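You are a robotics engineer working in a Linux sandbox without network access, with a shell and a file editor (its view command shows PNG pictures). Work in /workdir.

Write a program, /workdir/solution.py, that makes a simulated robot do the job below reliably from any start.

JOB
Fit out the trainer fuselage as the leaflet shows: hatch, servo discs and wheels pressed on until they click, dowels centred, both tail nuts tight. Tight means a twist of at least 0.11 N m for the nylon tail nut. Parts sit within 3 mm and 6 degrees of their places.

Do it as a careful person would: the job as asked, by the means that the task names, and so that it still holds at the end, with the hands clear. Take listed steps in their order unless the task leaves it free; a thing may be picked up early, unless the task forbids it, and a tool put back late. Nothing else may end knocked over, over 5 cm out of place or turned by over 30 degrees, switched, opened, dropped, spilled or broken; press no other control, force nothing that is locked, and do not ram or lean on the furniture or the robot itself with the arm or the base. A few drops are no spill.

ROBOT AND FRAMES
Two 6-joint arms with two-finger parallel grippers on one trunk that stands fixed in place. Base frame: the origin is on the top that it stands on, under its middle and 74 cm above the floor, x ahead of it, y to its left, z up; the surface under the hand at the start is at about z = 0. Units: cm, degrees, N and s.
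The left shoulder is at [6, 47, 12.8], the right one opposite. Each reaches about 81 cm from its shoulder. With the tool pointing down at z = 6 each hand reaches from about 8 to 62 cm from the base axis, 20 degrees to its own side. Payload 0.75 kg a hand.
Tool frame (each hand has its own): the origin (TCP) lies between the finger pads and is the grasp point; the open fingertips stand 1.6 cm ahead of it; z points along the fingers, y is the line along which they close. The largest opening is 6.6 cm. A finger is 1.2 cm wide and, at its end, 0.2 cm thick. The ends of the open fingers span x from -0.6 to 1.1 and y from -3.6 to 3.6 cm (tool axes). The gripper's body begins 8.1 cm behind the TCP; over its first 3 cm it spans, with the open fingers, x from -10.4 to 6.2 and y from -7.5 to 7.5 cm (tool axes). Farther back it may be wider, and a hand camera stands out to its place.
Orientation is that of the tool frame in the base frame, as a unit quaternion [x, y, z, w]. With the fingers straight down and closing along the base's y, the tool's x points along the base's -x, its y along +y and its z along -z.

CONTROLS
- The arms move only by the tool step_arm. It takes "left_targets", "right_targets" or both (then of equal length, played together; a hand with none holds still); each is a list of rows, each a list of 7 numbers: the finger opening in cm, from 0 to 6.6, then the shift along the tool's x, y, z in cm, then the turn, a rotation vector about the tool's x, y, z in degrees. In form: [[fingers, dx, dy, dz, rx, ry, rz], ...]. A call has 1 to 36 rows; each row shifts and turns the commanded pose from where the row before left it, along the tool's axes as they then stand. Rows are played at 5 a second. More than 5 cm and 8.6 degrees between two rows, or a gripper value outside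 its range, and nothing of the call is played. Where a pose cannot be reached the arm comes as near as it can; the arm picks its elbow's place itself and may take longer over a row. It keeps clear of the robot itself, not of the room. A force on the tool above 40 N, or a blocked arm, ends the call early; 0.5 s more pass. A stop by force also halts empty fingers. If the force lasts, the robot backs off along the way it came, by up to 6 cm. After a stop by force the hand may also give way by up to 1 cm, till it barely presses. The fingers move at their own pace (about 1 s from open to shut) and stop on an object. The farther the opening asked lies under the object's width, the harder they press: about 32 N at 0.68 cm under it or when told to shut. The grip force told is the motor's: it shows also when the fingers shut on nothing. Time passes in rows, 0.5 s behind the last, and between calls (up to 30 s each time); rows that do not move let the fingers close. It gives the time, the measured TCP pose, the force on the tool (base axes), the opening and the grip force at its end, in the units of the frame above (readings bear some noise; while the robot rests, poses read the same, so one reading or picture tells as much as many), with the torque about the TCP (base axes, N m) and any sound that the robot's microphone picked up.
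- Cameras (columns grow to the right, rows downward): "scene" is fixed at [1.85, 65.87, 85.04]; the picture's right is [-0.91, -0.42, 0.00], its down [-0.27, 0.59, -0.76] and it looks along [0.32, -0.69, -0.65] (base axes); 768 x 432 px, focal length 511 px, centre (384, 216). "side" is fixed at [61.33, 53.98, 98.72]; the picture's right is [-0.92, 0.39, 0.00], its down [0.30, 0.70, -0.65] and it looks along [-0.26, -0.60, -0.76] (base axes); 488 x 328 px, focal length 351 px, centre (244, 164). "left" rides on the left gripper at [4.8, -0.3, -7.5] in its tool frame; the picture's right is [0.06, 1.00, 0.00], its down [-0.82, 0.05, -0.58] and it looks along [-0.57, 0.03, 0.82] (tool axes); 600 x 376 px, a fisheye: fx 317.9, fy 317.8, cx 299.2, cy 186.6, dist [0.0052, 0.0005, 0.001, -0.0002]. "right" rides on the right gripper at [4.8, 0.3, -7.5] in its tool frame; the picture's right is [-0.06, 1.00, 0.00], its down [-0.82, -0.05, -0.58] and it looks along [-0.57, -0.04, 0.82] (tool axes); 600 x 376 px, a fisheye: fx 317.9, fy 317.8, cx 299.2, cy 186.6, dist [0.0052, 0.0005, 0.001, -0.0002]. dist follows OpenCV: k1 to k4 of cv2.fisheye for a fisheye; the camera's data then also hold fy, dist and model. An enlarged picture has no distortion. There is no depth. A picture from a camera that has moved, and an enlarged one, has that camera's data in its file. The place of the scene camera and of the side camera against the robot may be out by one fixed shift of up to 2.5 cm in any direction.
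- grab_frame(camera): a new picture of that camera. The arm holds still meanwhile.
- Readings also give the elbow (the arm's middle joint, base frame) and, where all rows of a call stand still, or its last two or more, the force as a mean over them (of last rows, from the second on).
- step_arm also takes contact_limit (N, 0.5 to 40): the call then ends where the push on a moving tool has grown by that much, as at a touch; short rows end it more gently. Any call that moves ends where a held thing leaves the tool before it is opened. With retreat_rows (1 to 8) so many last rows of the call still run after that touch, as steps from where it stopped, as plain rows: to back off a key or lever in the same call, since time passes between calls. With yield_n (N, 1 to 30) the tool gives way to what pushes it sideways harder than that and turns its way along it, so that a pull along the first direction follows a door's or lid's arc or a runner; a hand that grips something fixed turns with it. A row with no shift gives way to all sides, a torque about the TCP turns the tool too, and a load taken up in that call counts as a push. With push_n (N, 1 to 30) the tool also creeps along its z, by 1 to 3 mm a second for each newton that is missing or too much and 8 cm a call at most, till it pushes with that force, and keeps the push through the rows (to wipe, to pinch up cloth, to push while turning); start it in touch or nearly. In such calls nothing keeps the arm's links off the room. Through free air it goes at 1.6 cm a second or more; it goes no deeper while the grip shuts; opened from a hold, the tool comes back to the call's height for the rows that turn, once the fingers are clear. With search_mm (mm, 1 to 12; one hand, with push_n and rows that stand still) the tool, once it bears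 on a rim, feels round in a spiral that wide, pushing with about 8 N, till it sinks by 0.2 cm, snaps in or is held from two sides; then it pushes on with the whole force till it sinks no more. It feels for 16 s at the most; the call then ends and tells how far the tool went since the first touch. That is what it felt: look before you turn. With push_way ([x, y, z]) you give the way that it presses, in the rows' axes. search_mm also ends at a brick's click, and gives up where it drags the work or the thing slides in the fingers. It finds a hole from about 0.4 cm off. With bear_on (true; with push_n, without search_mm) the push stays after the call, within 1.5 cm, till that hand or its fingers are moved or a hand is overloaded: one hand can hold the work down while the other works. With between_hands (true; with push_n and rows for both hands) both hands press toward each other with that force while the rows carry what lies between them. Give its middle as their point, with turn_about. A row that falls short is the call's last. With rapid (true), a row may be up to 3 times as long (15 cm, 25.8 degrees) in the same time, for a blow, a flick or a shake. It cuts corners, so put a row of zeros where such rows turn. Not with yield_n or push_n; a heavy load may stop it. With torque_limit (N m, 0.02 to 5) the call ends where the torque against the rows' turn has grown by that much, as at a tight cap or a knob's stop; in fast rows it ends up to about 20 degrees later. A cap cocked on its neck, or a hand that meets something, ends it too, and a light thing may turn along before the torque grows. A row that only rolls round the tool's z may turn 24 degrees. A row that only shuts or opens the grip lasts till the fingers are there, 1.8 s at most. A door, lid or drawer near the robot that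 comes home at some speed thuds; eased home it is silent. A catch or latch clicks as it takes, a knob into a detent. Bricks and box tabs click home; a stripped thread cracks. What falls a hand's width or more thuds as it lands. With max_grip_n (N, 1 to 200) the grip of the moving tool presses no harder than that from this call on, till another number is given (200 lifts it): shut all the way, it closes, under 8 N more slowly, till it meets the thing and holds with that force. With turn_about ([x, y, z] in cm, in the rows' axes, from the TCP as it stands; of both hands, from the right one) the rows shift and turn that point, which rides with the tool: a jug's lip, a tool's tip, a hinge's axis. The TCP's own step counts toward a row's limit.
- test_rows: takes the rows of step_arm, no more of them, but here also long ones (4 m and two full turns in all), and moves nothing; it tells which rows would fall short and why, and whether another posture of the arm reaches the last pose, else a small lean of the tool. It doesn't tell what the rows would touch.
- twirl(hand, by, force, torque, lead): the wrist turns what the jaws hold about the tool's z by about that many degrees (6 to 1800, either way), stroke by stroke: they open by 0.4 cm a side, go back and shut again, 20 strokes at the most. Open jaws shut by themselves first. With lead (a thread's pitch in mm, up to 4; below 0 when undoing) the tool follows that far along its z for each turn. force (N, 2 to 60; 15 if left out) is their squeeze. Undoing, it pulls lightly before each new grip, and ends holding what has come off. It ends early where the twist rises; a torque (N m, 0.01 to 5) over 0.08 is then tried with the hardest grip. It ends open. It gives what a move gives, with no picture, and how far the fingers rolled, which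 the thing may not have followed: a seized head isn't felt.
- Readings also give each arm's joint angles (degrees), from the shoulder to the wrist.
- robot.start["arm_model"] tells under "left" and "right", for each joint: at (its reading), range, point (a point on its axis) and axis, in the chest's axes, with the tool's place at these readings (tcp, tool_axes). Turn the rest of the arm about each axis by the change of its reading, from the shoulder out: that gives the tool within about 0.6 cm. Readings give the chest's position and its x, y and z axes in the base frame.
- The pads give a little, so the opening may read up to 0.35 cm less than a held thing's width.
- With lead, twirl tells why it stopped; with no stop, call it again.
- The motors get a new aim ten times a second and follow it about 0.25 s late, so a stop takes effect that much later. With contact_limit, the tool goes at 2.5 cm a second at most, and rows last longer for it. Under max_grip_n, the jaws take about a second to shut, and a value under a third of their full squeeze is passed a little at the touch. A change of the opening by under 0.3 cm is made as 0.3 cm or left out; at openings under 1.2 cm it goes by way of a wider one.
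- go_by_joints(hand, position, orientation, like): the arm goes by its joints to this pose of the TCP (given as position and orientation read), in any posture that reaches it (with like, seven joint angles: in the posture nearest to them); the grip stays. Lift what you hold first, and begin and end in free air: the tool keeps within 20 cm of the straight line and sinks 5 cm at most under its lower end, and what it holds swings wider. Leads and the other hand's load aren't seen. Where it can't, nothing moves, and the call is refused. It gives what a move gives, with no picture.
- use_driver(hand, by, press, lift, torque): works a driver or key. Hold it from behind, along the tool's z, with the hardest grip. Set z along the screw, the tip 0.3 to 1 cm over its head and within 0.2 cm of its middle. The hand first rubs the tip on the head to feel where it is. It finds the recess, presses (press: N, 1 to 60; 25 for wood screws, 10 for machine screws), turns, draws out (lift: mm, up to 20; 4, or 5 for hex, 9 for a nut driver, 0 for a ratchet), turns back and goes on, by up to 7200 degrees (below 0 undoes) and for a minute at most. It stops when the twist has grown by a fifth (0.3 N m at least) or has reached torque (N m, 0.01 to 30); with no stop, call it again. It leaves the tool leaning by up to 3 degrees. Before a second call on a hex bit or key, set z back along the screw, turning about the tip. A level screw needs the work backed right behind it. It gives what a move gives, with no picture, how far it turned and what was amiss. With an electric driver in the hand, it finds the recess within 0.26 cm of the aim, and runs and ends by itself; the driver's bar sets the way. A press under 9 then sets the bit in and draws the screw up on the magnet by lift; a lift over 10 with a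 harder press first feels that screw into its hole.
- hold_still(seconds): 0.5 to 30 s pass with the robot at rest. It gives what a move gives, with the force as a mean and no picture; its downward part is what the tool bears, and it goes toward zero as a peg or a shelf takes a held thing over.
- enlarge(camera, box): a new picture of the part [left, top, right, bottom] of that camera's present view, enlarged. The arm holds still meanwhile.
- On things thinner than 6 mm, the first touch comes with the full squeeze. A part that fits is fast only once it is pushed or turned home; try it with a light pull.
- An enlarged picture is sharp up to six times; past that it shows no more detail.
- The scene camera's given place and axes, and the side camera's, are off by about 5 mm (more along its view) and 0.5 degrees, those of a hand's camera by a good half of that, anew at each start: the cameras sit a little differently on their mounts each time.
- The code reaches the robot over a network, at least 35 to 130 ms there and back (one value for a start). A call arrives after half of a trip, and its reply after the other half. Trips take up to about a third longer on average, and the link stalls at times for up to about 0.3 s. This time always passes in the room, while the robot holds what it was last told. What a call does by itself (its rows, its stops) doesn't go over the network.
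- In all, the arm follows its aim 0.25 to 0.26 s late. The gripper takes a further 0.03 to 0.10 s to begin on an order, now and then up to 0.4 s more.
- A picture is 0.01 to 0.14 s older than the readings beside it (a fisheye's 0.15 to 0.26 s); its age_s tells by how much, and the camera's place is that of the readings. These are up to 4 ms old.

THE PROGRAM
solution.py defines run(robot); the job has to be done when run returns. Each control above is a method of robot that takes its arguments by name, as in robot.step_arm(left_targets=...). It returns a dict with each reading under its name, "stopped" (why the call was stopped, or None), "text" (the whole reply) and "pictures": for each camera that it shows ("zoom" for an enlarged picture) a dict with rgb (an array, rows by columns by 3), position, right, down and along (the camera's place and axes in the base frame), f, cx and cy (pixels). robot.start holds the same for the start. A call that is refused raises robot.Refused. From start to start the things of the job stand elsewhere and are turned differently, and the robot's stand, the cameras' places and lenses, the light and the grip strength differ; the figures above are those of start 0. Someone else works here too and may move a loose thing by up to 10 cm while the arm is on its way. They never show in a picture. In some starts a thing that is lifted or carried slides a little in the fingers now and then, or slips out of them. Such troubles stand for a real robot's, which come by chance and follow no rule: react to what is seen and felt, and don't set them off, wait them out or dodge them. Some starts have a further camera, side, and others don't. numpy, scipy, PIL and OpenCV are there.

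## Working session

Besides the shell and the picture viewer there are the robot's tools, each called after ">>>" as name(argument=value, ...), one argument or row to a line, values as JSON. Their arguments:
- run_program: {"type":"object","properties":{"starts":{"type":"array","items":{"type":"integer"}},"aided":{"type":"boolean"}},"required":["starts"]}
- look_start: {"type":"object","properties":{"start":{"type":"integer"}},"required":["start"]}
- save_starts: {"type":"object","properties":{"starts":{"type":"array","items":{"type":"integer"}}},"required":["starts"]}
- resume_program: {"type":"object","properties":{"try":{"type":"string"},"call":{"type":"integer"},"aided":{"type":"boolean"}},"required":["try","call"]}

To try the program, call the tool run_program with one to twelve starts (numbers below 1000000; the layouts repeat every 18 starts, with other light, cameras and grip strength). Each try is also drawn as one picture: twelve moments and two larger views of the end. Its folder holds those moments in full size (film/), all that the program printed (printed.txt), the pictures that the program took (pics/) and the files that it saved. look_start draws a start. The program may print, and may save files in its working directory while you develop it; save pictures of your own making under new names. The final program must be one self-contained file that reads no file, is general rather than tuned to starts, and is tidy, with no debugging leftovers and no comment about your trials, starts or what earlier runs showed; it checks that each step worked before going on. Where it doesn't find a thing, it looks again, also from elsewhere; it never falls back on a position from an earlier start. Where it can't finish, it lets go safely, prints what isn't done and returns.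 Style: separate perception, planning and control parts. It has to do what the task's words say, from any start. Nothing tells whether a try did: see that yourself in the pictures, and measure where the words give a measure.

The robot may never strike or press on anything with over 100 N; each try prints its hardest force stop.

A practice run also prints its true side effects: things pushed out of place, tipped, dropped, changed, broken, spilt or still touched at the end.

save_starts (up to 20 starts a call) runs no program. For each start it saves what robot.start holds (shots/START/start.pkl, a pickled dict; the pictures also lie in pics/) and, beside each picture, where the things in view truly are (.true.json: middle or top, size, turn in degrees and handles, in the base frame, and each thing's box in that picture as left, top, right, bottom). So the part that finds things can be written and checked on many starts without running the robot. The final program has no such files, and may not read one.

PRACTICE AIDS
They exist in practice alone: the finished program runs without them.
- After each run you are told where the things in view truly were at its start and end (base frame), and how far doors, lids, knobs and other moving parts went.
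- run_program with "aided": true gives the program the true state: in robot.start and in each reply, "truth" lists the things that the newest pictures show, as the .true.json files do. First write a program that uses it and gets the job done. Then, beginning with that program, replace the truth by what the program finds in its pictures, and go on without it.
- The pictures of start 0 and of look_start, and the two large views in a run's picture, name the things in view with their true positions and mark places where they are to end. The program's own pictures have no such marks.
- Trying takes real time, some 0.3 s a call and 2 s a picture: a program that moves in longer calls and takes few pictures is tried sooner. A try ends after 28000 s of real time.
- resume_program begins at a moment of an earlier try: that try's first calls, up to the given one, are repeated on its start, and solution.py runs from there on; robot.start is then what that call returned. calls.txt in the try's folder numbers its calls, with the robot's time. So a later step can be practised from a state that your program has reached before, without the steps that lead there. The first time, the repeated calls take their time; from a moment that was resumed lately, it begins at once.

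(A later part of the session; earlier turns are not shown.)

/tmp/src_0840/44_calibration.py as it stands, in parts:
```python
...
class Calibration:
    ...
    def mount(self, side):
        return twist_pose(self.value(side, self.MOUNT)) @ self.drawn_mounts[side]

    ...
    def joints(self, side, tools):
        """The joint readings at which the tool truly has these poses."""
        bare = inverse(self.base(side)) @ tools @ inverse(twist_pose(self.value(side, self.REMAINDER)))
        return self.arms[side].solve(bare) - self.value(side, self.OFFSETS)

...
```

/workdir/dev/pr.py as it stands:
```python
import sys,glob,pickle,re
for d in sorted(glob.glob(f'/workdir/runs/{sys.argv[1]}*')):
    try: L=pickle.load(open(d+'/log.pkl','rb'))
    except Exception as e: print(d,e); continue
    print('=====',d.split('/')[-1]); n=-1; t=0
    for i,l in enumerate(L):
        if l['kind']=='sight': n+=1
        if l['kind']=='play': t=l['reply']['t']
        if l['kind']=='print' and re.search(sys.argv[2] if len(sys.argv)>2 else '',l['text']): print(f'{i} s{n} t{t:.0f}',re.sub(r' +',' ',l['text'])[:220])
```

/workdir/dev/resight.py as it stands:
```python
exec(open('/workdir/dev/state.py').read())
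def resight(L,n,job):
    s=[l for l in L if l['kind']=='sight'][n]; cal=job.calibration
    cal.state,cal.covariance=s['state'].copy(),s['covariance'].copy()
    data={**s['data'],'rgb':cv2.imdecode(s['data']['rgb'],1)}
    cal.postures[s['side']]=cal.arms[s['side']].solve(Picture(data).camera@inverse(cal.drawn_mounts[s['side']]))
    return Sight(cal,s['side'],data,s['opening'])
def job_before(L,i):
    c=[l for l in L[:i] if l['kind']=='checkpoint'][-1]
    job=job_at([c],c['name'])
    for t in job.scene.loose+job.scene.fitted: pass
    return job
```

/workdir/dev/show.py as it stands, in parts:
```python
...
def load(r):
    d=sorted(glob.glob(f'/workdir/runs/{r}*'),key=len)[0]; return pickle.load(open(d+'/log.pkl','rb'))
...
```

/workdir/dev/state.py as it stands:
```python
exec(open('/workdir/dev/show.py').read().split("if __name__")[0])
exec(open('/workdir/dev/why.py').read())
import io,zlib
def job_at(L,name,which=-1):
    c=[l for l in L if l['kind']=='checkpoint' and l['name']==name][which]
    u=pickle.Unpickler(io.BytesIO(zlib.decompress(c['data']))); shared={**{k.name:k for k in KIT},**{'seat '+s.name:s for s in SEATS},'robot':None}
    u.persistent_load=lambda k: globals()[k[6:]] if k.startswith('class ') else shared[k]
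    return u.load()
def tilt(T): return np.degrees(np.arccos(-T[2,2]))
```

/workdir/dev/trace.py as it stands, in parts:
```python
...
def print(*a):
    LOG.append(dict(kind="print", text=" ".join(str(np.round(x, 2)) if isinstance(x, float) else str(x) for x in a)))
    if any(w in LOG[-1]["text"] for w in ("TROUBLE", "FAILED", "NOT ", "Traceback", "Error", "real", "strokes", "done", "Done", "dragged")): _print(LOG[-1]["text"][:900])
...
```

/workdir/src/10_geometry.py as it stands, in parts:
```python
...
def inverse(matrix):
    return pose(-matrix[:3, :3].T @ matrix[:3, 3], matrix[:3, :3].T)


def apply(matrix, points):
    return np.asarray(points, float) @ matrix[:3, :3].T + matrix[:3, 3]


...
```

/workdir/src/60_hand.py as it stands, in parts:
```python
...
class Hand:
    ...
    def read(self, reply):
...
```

View /workdir/v/a.png

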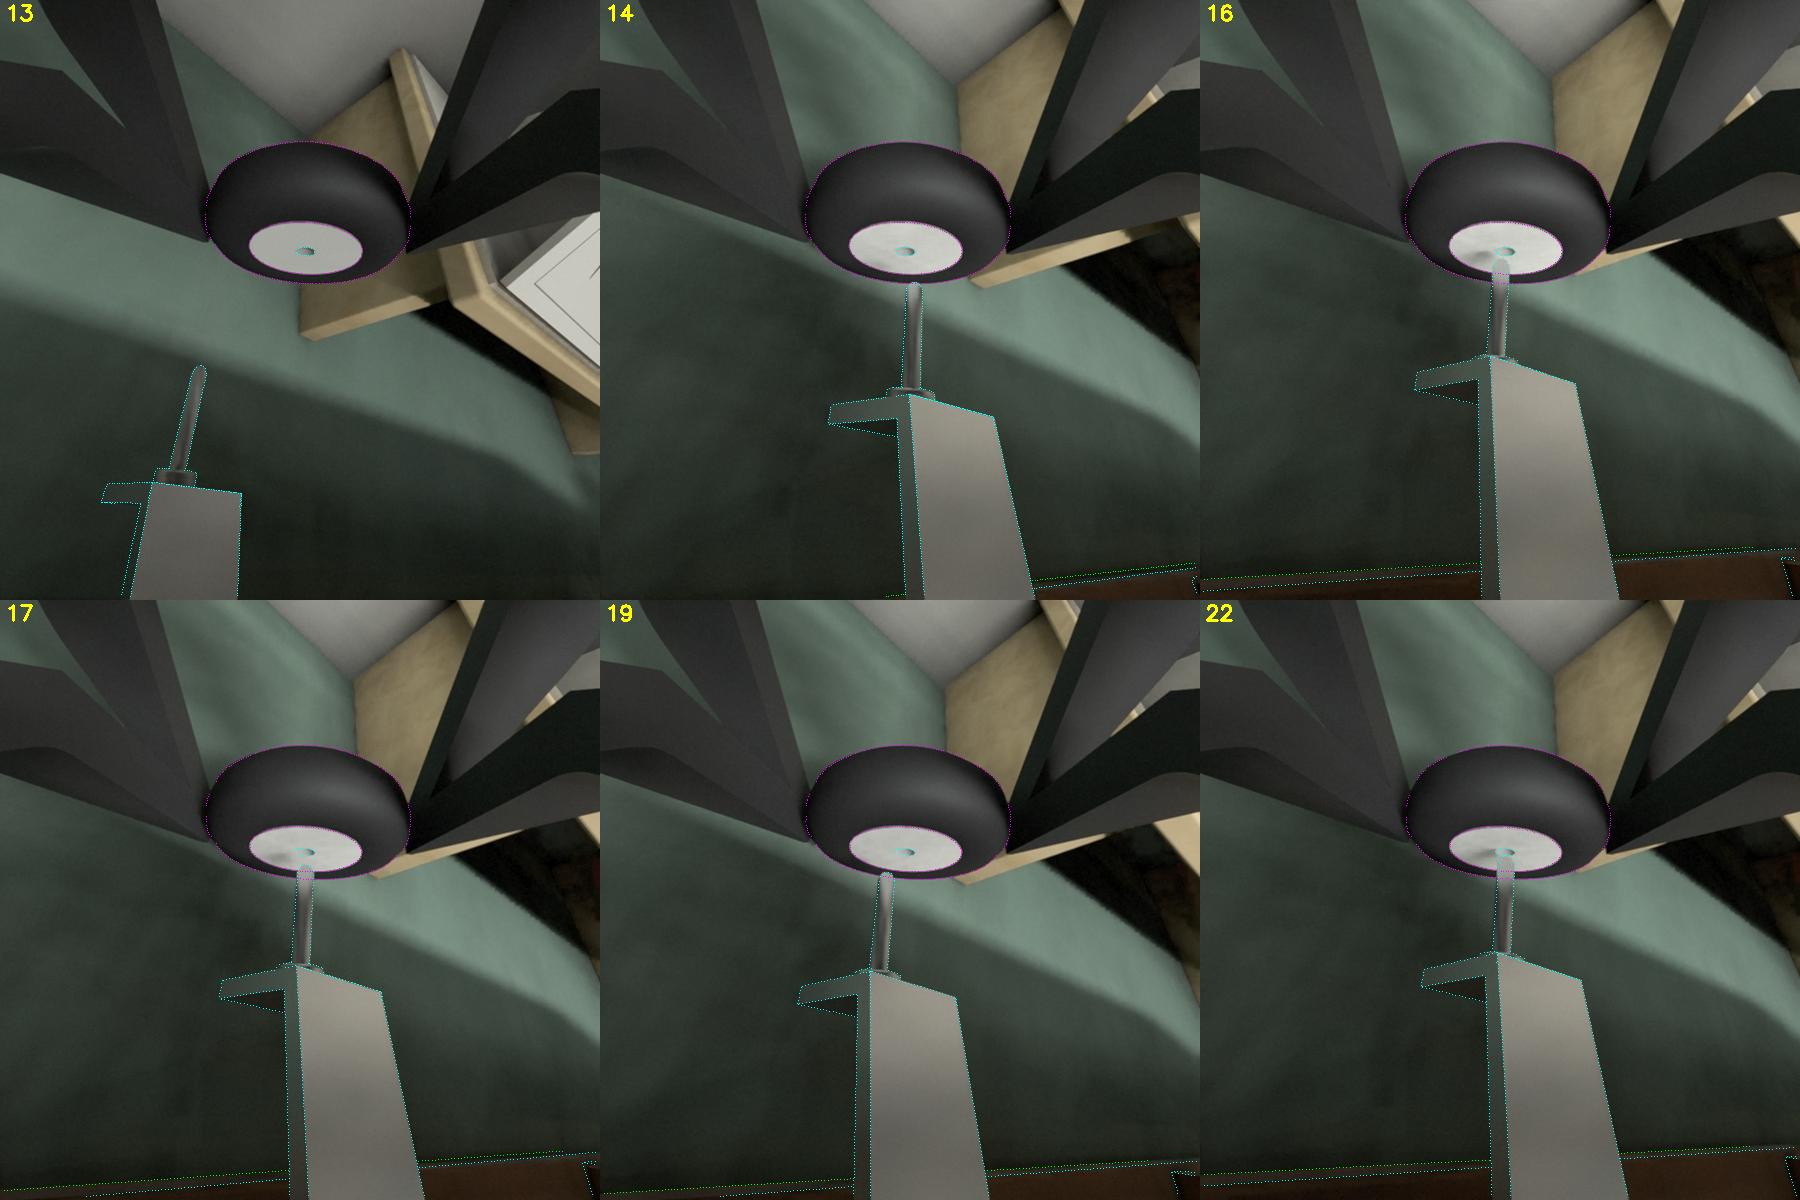

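```bash
cd /workdir; cat > /tmp/t3.py <<'E'
exec(open('/workdir/dev/resight.py').read())
run,a,b=sys.argv[1],int(sys.argv[2]),int(sys.argv[3])
L=load(run); job=job_before(L,len(L)); last={}
for i,l in enumerate(L):
    if l['kind']=='fit' and a<=l['sight']<=b:
        last[l['name']]=l
        if l['name']=='fuselage' and 'wheel' in last:
            s=resight(L,l['sight'],job); W=inverse(l['pose'])@last['wheel']['pose']; W0=inverse(l['guess'])@last['wheel']['pose']
            m=lambda W:min((apply(W,(0,y,0)) for y in (.845,-.845)),key=lambda p:abs(p[1]))
            print(l['sight'],s.joints.round(1),'mouth',m(W0),'->',m(W),f"q{l['quality']:.2f} s{l['surprise']:.1f}",'axis',W[:3,1],'toolz',(inverse(l['pose'])@inverse(job.calibration.mount(s.side)))[:3,2])
    if l['kind']=='print' and 'try' in l['text'] and last and a<=last['fuselage']['sight']<=b: print('   ',l['text'])
E
python /tmp/t3.py 027_start5 13 40;  python /tmp/t3.py 027_start15 13 15; python /tmp/t3.py 027_start10 13 16; python /tmp/t3.py 027_start9 13 16
```

```text
13 [-30.3  50.9  46.7 -40.   55.  -21.1] mouth [ -9.46 -13.07   8.18] -> [ -9.41 -12.97   8.04] q0.83 s1.5 axis [ 0.06 -0.99  0.08] toolz [-0.69 -0.18 -0.7 ]
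14 [-30.4  53.2  49.6 -42.3  54.  -17.9] mouth [ -9.36 -11.86   3.89] -> [ -9.35 -11.89   3.76] q0.64 s3.4 axis [ 0.03 -1.    0.03] toolz [-0.68 -0.13 -0.72]
15 [-30.9  52.8  50.1 -42.1  53.7 -17.9] mouth [ -9.64 -11.58   3.97] -> [ -9.62 -11.54   3.85] q0.54 s4.0 axis [ 0.03 -1.    0.03] toolz [-0.68 -0.13 -0.72]
16 [-30.9  53.   50.  -42.5  54.2 -17.9] mouth [ -9.7  -11.32   3.73] -> [ -9.75 -11.41   3.82] q0.54 s4.7 axis [ 0.03 -1.    0.02] toolz [-0.68 -0.12 -0.72]
    right wheel try 0 miss [ 0.12 -0.08  0.34]
17 [-30.7  53.1  50.  -42.5  54.1 -17.8] mouth [ -9.66 -11.55   3.65] -> [ -9.68 -11.55   3.74] q0.55 s3.5 axis [ 0.07 -0.99  0.07] toolz [-0.68 -0.12 -0.72]
18 [-30.9  52.7  50.5 -42.2  54.1 -17.9] mouth [ -9.66 -11.35   3.73] -> [ -9.64 -11.42   3.75] q0.55 s2.3 axis [ 0.07 -0.99  0.07] toolz [-0.68 -0.12 -0.73]
19 [-30.9  52.1  51.  -42.7  53.  -17.6] mouth [ -9.76 -11.63   4.27] -> [ -9.77 -11.63   4.3 ] q0.59 s2.8 axis [ 0.08 -0.99  0.09] toolz [-0.68 -0.14 -0.72]
    right wheel try 1 miss [ 0.14 -0.06  0.45]
20 [-30.8  52.8  50.4 -42.7  53.9 -17.2] mouth [ -9.74 -11.48   3.84] -> [ -9.71 -11.46   3.84] q0.60 s3.5 axis [ 0.07 -0.99  0.08] toolz [-0.68 -0.12 -0.72]
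21 [-30.8  52.9  50.1 -42.8  54.1 -17.6] mouth [ -9.81 -11.49   3.98] -> [ -9.74 -11.46   3.9 ] q0.61 s3.7 axis [ 0.07 -0.99  0.08] toolz [-0.68 -0.12 -0.72]
22 [-30.8  53.1  49.8 -42.4  54.5 -17.8] mouth [ -9.72 -11.38   3.68] -> [ -9.71 -11.37   3.68] q0.60 s1.5 axis [ 0.07 -0.99  0.08] toolz [-0.68 -0.12 -0.72]
    right wheel try 2 miss [ 0.02 -0.03  0.43]
23 [-30.8  53.1  49.8 -42.5  54.8 -17.7] mouth [ -9.75 -11.3    3.77] -> [ -9.74 -11.33   3.85] q0.60 s3.1 axis [ 0.08 -0.99  0.09] toolz [-0.68 -0.11 -0.72]
24 [-30.8  53.1  50.  -42.7  54.3 -17.6] mouth [ -9.73 -11.44   3.74] -> [ -9.77 -11.45   3.75] q0.60 s2.2 axis [ 0.09 -0.99  0.1 ] toolz [-0.68 -0.12 -0.72]
    right wheel try 3 miss [0.03 0.03 0.02]
25 [-30.5  52.4  49.8 -42.7  58.5 -16.8] mouth [ -9.46 -10.37   4.01] -> [ -9.55 -10.4    3.96] q0.67 s3.6 axis [ 0.23 -0.92  0.33] toolz [-0.68 -0.06 -0.73]
26 [-29.6  51.3  44.8 -42.3  66.  -20.2] mouth [ -9.07 -10.11   7.9 ] -> [ -9.02 -10.03   8.  ] q0.81 s4.0 axis [ 0.21 -0.93  0.29] toolz [-0.69 -0.02 -0.72]
27 [-41.1  37.   46.1  -1.6  69.1  -2.4] mouth [ -6.2  -10.9   14.99] -> [ -6.18 -10.86  14.97] q0.68 s2.1 axis [-0.27 -0.37  0.89] toolz [-0.33 -0.36 -0.87]
28 [-41.1  28.3  47.6  -1.3  76.1  -2.3] mouth [-6.9  -7.62 10.52] -> [-6.92 -7.63 10.55] q0.65 s1.0 axis [ 0.29 -0.85  0.44] toolz [-0.33 -0.37 -0.87]
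29 [-40.9  18.7  58.1  -1.3  74.8  -2.2] mouth [-6.83 -7.6   6.78] -> [-6.75 -7.49  6.75] q0.68 s2.0 axis [ 0.36 -0.76  0.53] toolz [-0.33 -0.37 -0.87]
30 [-22.6   7.3  68.6  -1.2  85.8  -2.2] mouth [14.83 -6.46  7.37] -> [14.82 -6.5   7.38] q0.79 s1.1 axis [ 0.55 -0.69  0.47] toolz [-0.13 -0.32 -0.94]
31 [-67.6   9.6  62.5  -1.1  99.5  -2.1] mouth [-5.27 21.54  8.31] -> [-5.27 21.52  8.32] q0.82 s0.6 axis [-0.17 -0.9   0.39] toolz [-0.16 -0.07 -0.98]
32 [-35.8 -12.4  88.7  -1.4  95.3  -2.2] mouth [15.92 12.06  8.3 ] -> [15.94 12.09  8.3 ] q0.72 s0.5 axis [ 0.33 -0.86  0.39] toolz [-0.1  -0.14 -0.98]
33 [65.8 -3.7 79.7 -1.3 93.1  3.6] mouth [-27.43  22.58   7.57] -> [-27.41  22.66   7.64] q0.87 s1.3 axis [0.83 0.39 0.4 ] toolz [ 0.15 -0.07 -0.99]
34 [-60.2 -13.3  89.6  -1.4 105.5  -2.3] mouth [13.67 25.95  8.24] -> [13.7  25.95  8.27] q0.82 s0.6 axis [-0.1  -0.95  0.29] toolz [ 0.  0. -1.]
35 [ 40.1 -16.9  93.3  -1.3 102.3   3.7] mouth [-51.04  20.77   3.02] -> [-51.08  20.78   3.05] q0.87 s0.7 axis [-0.86 -0.52  0.01] toolz [-0. -0. -1.]
36 [-8.9  2.3 72.4 -0.6 94.   2.8] mouth [-67.71   1.46   2.57] -> [-67.73   1.37   2.53] q0.83 s1.2 axis [-0.96  0.29 -0.02] toolz [-0.03 -0.18 -0.98]
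37 [-13.1 -27.9 101.6  -0.5  95.    2.7] mouth [-66.44  17.78   2.59] -> [-66.49  17.84   2.6 ] q0.83 s0.8 axis [-0.93  0.36 -0.02] toolz [-0.04 -0.17 -0.98]
38 [-52.7  14.5  58.5  -1.3  88.2  -2.6] mouth [-9.25  9.82  2.24] -> [-9.24  9.82  2.22] q0.72 s0.4 axis [-0.59  0.8  -0.  ] toolz [-0.28 -0.21 -0.94]
    right wheel try 0 miss [-0.03 -0.25  0.6 ]
    right wheel try 1 miss [ 0.08 -0.26  0.77]
    right wheel try 2 miss [-0.1  -0.29  0.73]
    right wheel try 3 miss [ 0.06 -0.42  0.75]
    right wheel try 4 miss [ 0.08 -0.43  0.72]
    right wheel try 5 miss [ 0.23 -0.49  0.66]
    right wheel try 6 miss [ 0.26 -0.6   0.66]
    right wheel try 7 miss [ 0.31 -0.69  0.58]
    spot try 0 miss [0.01 0.29 0.06]
    right wheel try 0 miss [ 0.32 -0.16  0.54]
    right wheel try 1 miss [ 0.53 -0.51  0.46]
    right wheel try 2 miss [ 0.6  -0.32  0.52]
    right wheel try 3 miss [ 0.38 -0.26  0.57]
    right wheel try 4 miss [ 0.24 -0.36  0.62]
13 [-30.1  51.6  46.  -40.2  55.3 -18.1] mouth [ -9.4  -12.93   7.6 ] -> [ -9.42 -12.9    7.48] q0.84 s1.2 axis [ 0.06 -1.    0.06] toolz [-0.69 -0.16 -0.71]
14 [-30.6  53.2  48.7 -41.5  54.3 -15.7] mouth [ -9.56 -11.74   4.09] -> [ -9.55 -11.77   4.11] q0.26 s2.0 axis [ 0.04 -1.    0.03] toolz [-0.68 -0.13 -0.73]
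    right wheel try 0 miss [ 0.05  0.1  -0.05]
15 [-30.8  52.8  49.3 -41.6  56.8 -15.4] mouth [ -9.45 -10.58   3.93] -> [ -9.43 -10.63   3.96] q0.67 s1.8 axis [-0.   -1.   -0.01] toolz [-0.67 -0.08 -0.74]
    left wheel try 0 miss [-0.09  0.05 -0.01]
    left wheel try 1 miss [-0.09  0.05  0.04]
    left wheel try 2 miss [-0.09  0.09  0.02]
    left wheel try 3 miss [-0.13  0.08 -0.02]
    left wheel try 4 miss [-0.08  0.04  0.  ]
    left wheel try 5 miss [-0.12  0.15  0.04]
    left wheel try 6 miss [-0.08  0.09 -0.  ]
    left wheel try 7 miss [-0.01 -0.1  -0.02]
    left wheel try 0 miss [-0.35  0.65  1.04]
    left wheel try 1 miss [-0.31  0.64  1.01]
    left wheel try 2 miss [-0.39  0.58  1.05]
13 [-30.5  51.5  46.6 -39.3  54.7 -17.8] mouth [ -9.36 -12.95   7.76] -> [ -9.32 -12.97   7.6 ] q0.68 s1.8 axis [ 0.07 -1.    0.07] toolz [-0.69 -0.17 -0.7 ]
14 [-30.7  53.3  49.6 -41.2  54.  -13.9] mouth [ -9.27 -11.78   3.94] -> [ -9.28 -11.91   3.88] q0.38 s3.7 axis [ 0.03 -1.    0.04] toolz [-0.68 -0.13 -0.72]
15 [-30.9  53.2  49.7 -41.2  53.6 -13.6] mouth [ -9.38 -11.83   4.01] -> [ -9.27 -11.88   3.88] q0.45 s4.7 axis [ 0.03 -1.    0.04] toolz [-0.68 -0.13 -0.72]
16 [-30.8  53.6  49.4 -41.3  53.6 -13.9] mouth [ -9.32 -11.92   3.62] -> [ -9.36 -11.96   3.69] q0.61 s2.8 axis [ 0.04 -1.    0.04] toolz [-0.68 -0.13 -0.72]
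    right wheel try 0 miss [-0.03  0.24 -0.06]
    left wheel try 0 miss [-0.05  0.12  0.09]
    left wheel try 1 miss [ 0.03 -0.07  0.02]
13 [-28.5  51.6  44.5 -44.8  57.3 -14.8] mouth [ -9.41 -12.71   7.62] -> [ -9.21 -12.88   7.36] q0.48 s4.0 axis [ 0.01 -1.    0.01] toolz [-0.66 -0.08 -0.74]
14 [-29.2  51.3  52.  -47.7  51.7  -9.9] mouth [ -9.5  -11.65   3.82] -> [ -9.55 -11.8    3.76] q0.58 s3.7 axis [ 0.   -1.    0.01] toolz [-0.67 -0.07 -0.74]
    right wheel try 0 miss [0.05 0.08 0.05]
15 [-30.   48.4  57.2 -48.7  50.5  -8.2] mouth [ -9.58 -10.15   3.96] -> [ -9.63 -10.11   3.94] q0.69 s2.4 axis [-0.01 -1.   -0.  ] toolz [-0.67 -0.06 -0.74]
16 [-28.3  50.3  46.7 -48.5  65.2 -12.2] mouth [-8.9  -9.29  7.68] -> [-8.86 -9.3   7.69] q0.75 s4.4 axis [-0.1  -0.99 -0.1 ] toolz [-0.67  0.07 -0.74]
    left wheel try 0 miss [-0.02  0.04 -0.01]
    left wheel try 1 miss [-0.05  0.01  0.01]
    spot try 0 miss [-0.08 -0.04 -0.16]
    tailplane try 0 miss [ 0.01  0.06 -0.23]
```

```bash
cd /workdir; python dev/pr.py 027 'wheel (try|short|seen|TROU)|press|stuck|down|wiggled' | awk '/=====/{n=0} {n++; if(n<22) print}' | cut -c1-110
```

```text
===== 027_start0
78 s16 t118 wiggled [-0.22 -1.05 0.17]
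138 s22 t172 down [-0.06 0.17 -0.18] [-11.6, -7.0, -0.4]
152 s25 t172 right wheel try 0 miss [ 0.01 0.01 -0.01]
154 s25 t186 wiggled [0.05 0.71 0. ]
162 s26 t191 stuck 1.46 -0.04 0.16
164 s26 t192 right wheel short 0.17 
166 s26 t195 press 0.45 [ 0.03 -0.06 0.16] [13.2, -0.8, -3.9] 
168 s26 t198 press 0.72 [0.03 0.15 0.2 ] [11.8, -7.5, -4.3] snap
175 s27 t203 right wheel seen 0.78 short, aside 0.08 0.04 angle 5.16
212 s30 t241 down [-0.33 0.09 0.66] [-1.3, -0.3, 6.2]
225 s33 t241 left wheel try 0 miss [-0.11 0.56 -0.56]
227 s33 t256 wiggled [ 0.26 -0.03 -0.59]
232 s34 t256 left wheel try 1 miss [-0.28 0.37 -0.01]
234 s34 t264 wiggled [-0.22 -0.25 -0.07]
249 s37 t264 left wheel try 2 miss [-0.16 -0.1 -0.02]
251 s37 t280 wiggled [-0.06 -0.89 -0.03]
259 s38 t285 stuck 1.3 -0.05 0.58
262 s38 t290 stuck 0.58 -0.05 0.16
264 s38 t290 left wheel short 0.18 
266 s38 t293 press 0.45 [-0.1 0.1 0.11] [-16.7, 3.1, 2.2] 
===== 027_start1
74 s13 t127 down [-0.08 0. -0.04] [-0.6, 0.5, 3.0]
79 s14 t127 right wheel try 0 miss [ 0. 0.08 -0. ]
87 s15 t138 stuck 0.42 -0.05 0.24
90 s15 t141 stuck 0.24 -0.05 0.21
91 s15 t141 right wheel short 0.21 
93 s15 t144 press 0.45 [ 0.09 -0.12 0.17] [16.7, -1.7, -2.4] 
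95 s15 t146 press stopped 0.72 stopped in row 7 (left hand): the arm was blocked; the commanded pose is now th
102 s16 t152 right wheel seen 0.85 short, aside 0.1 0.03 angle 1.75
138 s19 t182 down [ 0.01 -0.01 0.09] [0.3, -0.7, 3.3]
143 s20 t182 left wheel try 0 miss [ 0.01 -0.16 0.03]
145 s20 t190 wiggled [ 0.04 -0.94 0. ]
152 s21 t195 stuck 1.27 -0.05 0.19
155 s21 t199 stuck 0.19 -0.05 0.21
156 s21 t199 left wheel short 0.21 
158 s21 t202 press 0.45 [-0.06 0.16 -0.03] [-16.9, 5.6, 0.2] 
160 s21 t203 press stopped 0.72 stopped in row 7 (left hand): the arm was blocked; the commanded pose is now t
167 s22 t209 left wheel seen 0.9 short, aside 0.1 0.03 angle 1.35
===== 027_start10
74 s13 t128 down [-0.02 -0.08 -0.02] [2.5, 0.1, 1.9]
87 s16 t128 right wheel try 0 miss [-0.03 0.24 -0.06]
94 s17 t145 stuck 1.67 0.17 0.47
97 s17 t149 stuck 0.47 -0.05 0.31
100 s17 t153 stuck 0.31 -0.05 0.29
101 s17 t153 right wheel short 0.29 
103 s17 t156 press 0.45 [ 0.07 -0.25 0.15] [9.1, 2.6, -4.4] 
105 s17 t158 press 0.72 [ 0.15 -0.1 0.09] [9.0, 8.3, -4.8] snap
112 s18 t164 right wheel seen 0.89 short, aside 0.11 0.04 angle 1.26
148 s21 t198 down [-0.13 -0.03 0.37] [1.4, 0.2, 8.4]
157 s23 t198 left wheel try 0 miss [-0.05 0.12 0.09]
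159 s23 t209 wiggled [ 0.02 -0.07 -0.05]
164 s24 t209 left wheel try 1 miss [ 0.03 -0.07 0.02]
166 s24 t217 wiggled [ 0.12 -1.06 0.02]
173 s25 t222 stuck 1.07 -0.05 0.29
176 s25 t226 stuck 0.29 -0.05 0.3
177 s25 t226 left wheel short 0.3 
179 s25 t229 press 0.45 [-0.01 0.22 0.06] [-14.4, -0.5, 1.4] 
181 s25 t232 press 0.72 [-0.02 0.13 0.05] [-24.3, 2.3, 1.4] snap
188 s26 t237 left wheel seen 0.89 short, aside 0.08 0.06 angle 0.92
===== 027_start13
74 s13 t132 down [-0.12 0.19 -0.01] [0.6, -0.9, 1.5]
79 s14 t132 right wheel try 0 miss [ 0.03 -0.01 0.03]
81 s14 t139 wiggled [-0.07 0.76 -0.04]
88 s15 t145 stuck 1.4 -0.05 0.3
91 s15 t149 stuck 0.3 -0.05 0.29
92 s15 t149 right wheel short 0.29 
94 s15 t152 press 0.45 [-0.02 -0.26 -0.02] [23.7, -5.6, -3.2] 
96 s15 t154 press 0.72 [-0.06 -0.14 -0.03] [27.1, -2.7, -4.6] snap
103 s16 t160 right wheel seen 0.85 short, aside 0.11 0.11 angle 1.26
140 s19 t190 down [-0.06 -0.02 0.13] [1.0, -0.9, 2.4]
145 s20 t190 left wheel try 0 miss [-0.08 -0.08 0.03]
153 s21 t199 left wheel short 0.22 
155 s21 t201 press 0.45 [-0.02 0.19 -0.03] [-15.1, 0.1, -1.3] 
157 s21 t204 press 0.72 [ 0. 0.05 -0.07] [-22.7, 0.3, 0.5] snap
164 s22 t210 left wheel seen 0.9 short, aside 0.11 0.04 angle 1.41
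===== 027_start14
74 s13 t126 down [-0.03 0.07 -0.15] [0.3, 0.1, 2.3]
79 s14 t126 right wheel try 0 miss [ 0.03 0.11 -0.04]
86 s15 t135 stuck 1.68 0.18 0.4
89 s15 t137 right wheel short 0.25 
91 s15 t140 press 0.45 [ 0.1 -0.19 0.14] [11.3, 1.5, -5.0] 
93 s15 t143 press 0.72 [ 0.02 -0.02 0.1 ] [24.7, -0.8, -0.9] snap
100 s16 t148 right wheel seen 0.85 short, aside 0.1 0.03 angle 1.63
136 s19 t184 down [-0.02 0.08 -0.03] [0.8, -1.1, 2.4]
142 s20 t184 left wheel try 0 miss [-0.03 -0.17 -0.01]
150 s21 t195 stuck 0.39 -0.05 0.36
151 s21 t195 left wheel short 0.36 
153 s21 t197 press 0.45 [-0. 0.34 0.04] [-19.1, 4.8, 1.4] 
155 s21 t200 press 0.72 [ 0.12 -0.01 0.08] [-22.5, 1.6, 0.1] snap
162 s22 t206 left wheel seen 0.93 short, aside 0.14 0.01 angle 1.15
===== 027_start15
74 s13 t123 down [ 0.12 -0.16 0.03] [2.0, -1.2, 2.0]
79 s14 t123 right wheel try 0 miss [ 0.05 0.1 -0.05]
87 s15 t134 stuck 0.54 -0.05 0.27
90 s15 t138 stuck 0.27 -0.05 0.21
91 s15 t138 right wheel short 0.21 
93 s15 t141 press 0.45 [ 0.11 -0.18 0.14] [23.7, -3.8, -2.1] 
95 s15 t144 press 0.72 [ 0.17 -0.08 0.14] [20.8, 2.1, -2.9] snap
102 s16 t150 right wheel seen 0.88 short, aside 0.1 0.02 angle 1.93
138 s19 t185 down [-0.35 0.2 0.79] [0.9, -2.9, 12.0]
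153 s22 t185 left wheel try 0 miss [-0.09 0.05 -0.01]
155 s22 t200 wiggled [-0.31 0.01 0.02]
161 s23 t200 left wheel try 1 miss [-0.09 0.05 0.04]
163 s23 t208 wiggled [-0.21 -0. 0.03]
169 s24 t208 left wheel try 2 miss [-0.09 0.09 0.02]
171 s24 t217 wiggled [-0.25 0.07 0.04]
177 s25 t217 left wheel try 3 miss [-0.13 0.08 -0.02]
179 s25 t226 wiggled [-0.28 0.04 0.03]
185 s26 t226 left wheel try 4 miss [-0.08 0.04 0. ]
187 s26 t235 wiggled [-0.19 0.02 0.06]
193 s27 t235 left wheel try 5 miss [-0.12 0.15 0.04]
===== 027_start2
74 s13 t127 down [-0.16 0.13 0.05] [-0.5, -0.6, 1.8]
79 s14 t127 right wheel try 0 miss [ 0.07 0.01 -0.01]
81 s14 t135 wiggled [-0.07 0.78 0.03]
88 s15 t140 stuck 1.43 -0.05 0.34
91 s15 t144 stuck 0.34 -0.05 0.25
92 s15 t144 right wheel short 0.25 
94 s15 t147 press 0.45 [ 0.03 -0.21 0.11] [18.4, -2.9, -3.5] 
96 s15 t150 press 0.72 [-0.01 -0.09 0.06] [19.6, 1.8, -6.1] snap
103 s16 t155 right wheel seen 0.89 short, aside 0.09 0.08 angle 1.1
113 s17 t166 left wheel TROUBLE out of reach at [18.92 23.6 3.08] from [18.92 23.6 3.08]
126 s19 t182 left wheel TROUBLE out of reach at [18.79 23.63 3.07] from [18.79 23.63 3.07]
139 s21 t197 left wheel TROUBLE out of reach at [18.82 23.59 3.13] from [18.82 23.59 3.13]
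152 s23 t212 left wheel TROUBLE out of reach at [18.9 23.59 3.13] from [18.9 23.59 3.13]
165 s25 t226 left wheel TROUBLE out of reach at [18.87 23.58 3.29] from [18.87 23.58 3.29]
179 s27 t242 left wheel TROUBLE out of reach at [18.68 23.53 3.39] from [18.68 23.53 3.39]
190 s29 t256 left wheel TROUBLE out of reach at [18.83 23.6 3.17] from [18.83 23.6 3.17]
203 s31 t274 left wheel TROUBLE out of reach at [18.68 23.42 3.4 ] from [18.68 23.42 3.4 ]
216 s33 t289 left wheel TROUBLE out of reach at [18.89 23.64 3.13] from [18.89 23.64 3.13]
229 s35 t304 left wheel TROUBLE out of reach at [18.74 23.57 3.4 ] from [18.74 23.57 3.4 ]
242 s37 t322 left wheel TROUBLE out of reach at [18.81 23.63 3.15] from [18.81 23.63 3.15]
===== 027_start4
78 s16 t118 wiggled [ 0.32 -0.01 -0.1 ]
146 s23 t181 down [-0.18 -0.05 -0.18] [-11.7, -7.4, -1.6]
155 s25 t181 right wheel try 0 miss [ 0.03 0.22 -0.03]
164 s26 t196 stuck 0.32 -0.05 0.18
166 s26 t197 right wheel short 0.23 
168 s26 t200 press 0.45 [ 0.07 -0.14 0.19] [9.4, -2.1, -7.3] 
170 s26 t203 press 0.72 [0.11 0.02 0.15] [11.0, -8.7, -7.1] snap
177 s27 t208 right wheel seen 0.76 short, aside 0.1 0.0 angle 6.2
214 s30 t242 down [-0.03 -0.05 -0. ] [1.0, -1.1, 1.5]
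219 s31 t242 left wheel try 0 miss [ 0. -0.15 0.01]
221 s31 t250 wiggled [ 0.07 -1. -0.01]
228 s32 t256 stuck 1.16 -0.05 0.13
229 s32 t256 left wheel short 0.13 
231 s32 t258 press 0.45 [0.04 0.04 0.03] [-18.1, 7.0, 1.9] 
233 s32 t260 press stopped 0.72 stopped in row 6 (left hand): the arm was blocked; the commanded pose is now t
240 s33 t266 left wheel seen 0.95 short, aside 0.05 0.02 angle 1.06
===== 027_start5
74 s13 t123 down [ 0. -0.1 -0.08] [-1.8, 1.0, 1.7]
87 s16 t123 right wheel try 0 miss [ 0.12 -0.08 0.34]
89 s16 t137 wiggled [ 0.62 -0.01 0.65]
102 s19 t137 right wheel try 1 miss [ 0.14 -0.06 0.45]
104 s19 t152 wiggled [ 0.44 -0.02 0.71]
117 s22 t152 right wheel try 2 miss [ 0.02 -0.03 0.43]
119 s22 t168 wiggled [0.42 0.01 0.7 ]
128 s24 t168 right wheel try 3 miss [0.03 0.03 0.02]
130 s24 t180 wiggled [0.19 0.7 0.18]
138 s25 t185 stuck 1.54 0.04 1.35
141 s25 t190 stuck 1.35 -0.05 1.31
142 s25 t190 right wheel short 1.31 
144 s25 t193 press 0.45 [ 0.31 -1.26 0.16] [19.1, -2.4, -1.1] 
146 s25 t195 press 0.72 [ 0.31 -1.19 0.18] [11.2, 6.6, -3.5] 
148 s25 t197 press stopped 1 stopped in row 6 (left hand): the arm was blocked; the commanded pose is now the 
151 s25 t202 press 0.45 [ 0.29 -1.16 0.2 ] [4.0, 6.3, -4.7] 
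153 s25 t204 press 0.72 [ 0.37 -1.11 0.15] [25.6, 0.3, 0.1] 
155 s25 t206 press stopped 1 stopped in row 6 (left hand): the arm was blocked; the commanded pose is now the 
162 s26 t212 right wheel seen 0.16 short, aside 1.33 0.83 angle 34.87
167 s27 t216 right wheel seen 0.3 short, aside 1.47 0.07 angle 32.5
===== 027_start6
74 s13 t137 down [-0.15 0.1 0. ] [1.3, -1.2, 2.2]
79 s14 t137 right wheel try 0 miss [-0.01 0.14 0.02]
86 s15 t147 stuck 1.76 0.26 0.38
89 s15 t151 stuck 0.38 -0.05 0.23
91 s15 t152 right wheel short 0.23 
93 s15 t155 press 0.45 [ 0.07 -0.17 0.06] [17.3, -2.5, -2.4] 
95 s15 t158 press 0.72 [ 0.03 -0.07 0.03] [19.7, 2.9, -3.5] snap
102 s16 t164 right wheel seen 0.88 short, aside 0.09 0.07 angle 1.29
138 s19 t196 down [ 0.11 -0.19 0.13] [0.2, -1.1, 1.6]
147 s21 t196 left wheel try 0 miss [-0.01 -0.1 0.02]
155 s22 t211 stuck 0.44 -0.05 0.2
157 s22 t212 left wheel short 0.21 
159 s22 t215 press 0.45 [-0.05 0.15 0.03] [-17.6, 5.0, -0.8] 
161 s22 t218 press 0.72 [-0.05 -0. 0.02] [-22.9, 1.9, -4.2] snap
168 s23 t223 left wheel seen 0.94 short, aside 0.12 0.02 angle 0.58
===== 027_start8
74 s13 t132 down [-0.08 -0.06 0.03] [0.4, -1.3, 2.1]
79 s14 t132 right wheel try 0 miss [ 0.05 0.03 -0.01]
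81 s14 t140 wiggled [-0.04 0.8 -0.06]
88 s15 t146 stuck 1.37 -0.05 0.3
91 s15 t150 stuck 0.3 -0.05 0.3
92 s15 t150 right wheel short 0.3 
94 s15 t153 press 0.45 [ 0.05 -0.18 0.07] [9.6, 3.2, -5.1] 
96 s15 t156 press 0.72 [ 0.11 -0.08 0.01] [22.3, -0.2, -1.7] snap
103 s16 t162 right wheel seen 0.83 short, aside 0.11 0.1 angle 1.39
139 s19 t193 down [-0. 0.07 -0. ] [1.1, -0.7, 1.2]
144 s20 t193 left wheel try 0 miss [-0.02 -0. -0.01]
146 s20 t201 wiggled [-0.1 -0.67 -0.09]
153 s21 t205 left wheel short 0.23 
155 s21 t208 press 0.45 [-0.19 0.18 -0.1 ] [-16.9, 1.9, 0.6] 
157 s21 t210 press 0.72 [-0.24 0.02 -0.11] [-20.5, -4.4, -3.6] snap
164 s22 t216 left wheel seen 0.91 short, aside 0.09 0.08 angle 1.3
===== 027_start9
74 s13 t125 down [-0.07 0.21 -0.4 ] [3.5, -1.2, 0.7]
79 s14 t125 right wheel try 0 miss [0.05 0.08 0.05]
81 s14 t133 wiggled [-0.04 0.83 0.03]
88 s15 t138 stuck 1.35 -0.05 0.24
91 s15 t142 stuck 0.24 -0.05 0.23
92 s15 t142 right wheel short 0.23 
94 s15 t145 press 0.45 [-0.02 -0.14 0.09] [11.0, -0.8, -5.7] 
96 s15 t148 press 0.72 [-0.09 -0.05 0.05] [22.4, -2.0, -4.6] snap
103 s16 t153 right wheel seen 0.82 short, aside 0.08 0.07 angle 1.22
139 s19 t186 down [-0.02 0.08 -0.17] [0.6, -0.7, 1.6]
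144 s20 t186 left wheel try 0 miss [-0.02 0.04 -0.01]
146 s20 t193 wiggled [ 0.06 -0.17 -0.12]
151 s21 t193 left wheel try 1 miss [-0.05 0.01 0.01]
153 s21 t202 wiggled [ 0.13 -1.02 -0.08]
160 s22 t207 stuck 1.15 -0.05 0.19
163 s22 t210 stuck 0.19 -0.05 0.2
164 s22 t210 left wheel short 0.2 
166 s22 t213 press 0.45 [ 0.13 0.1 -0.05] [-14.7, 1.2, 1.0] 
168 s22 t216 press 0.72 [ 0.24 -0.07 -0.08] [-25.2, 5.2, 0.3] snap
175 s23 t221 left wheel seen 0.85 short, aside 0.08 0.08 angle 1.14
```

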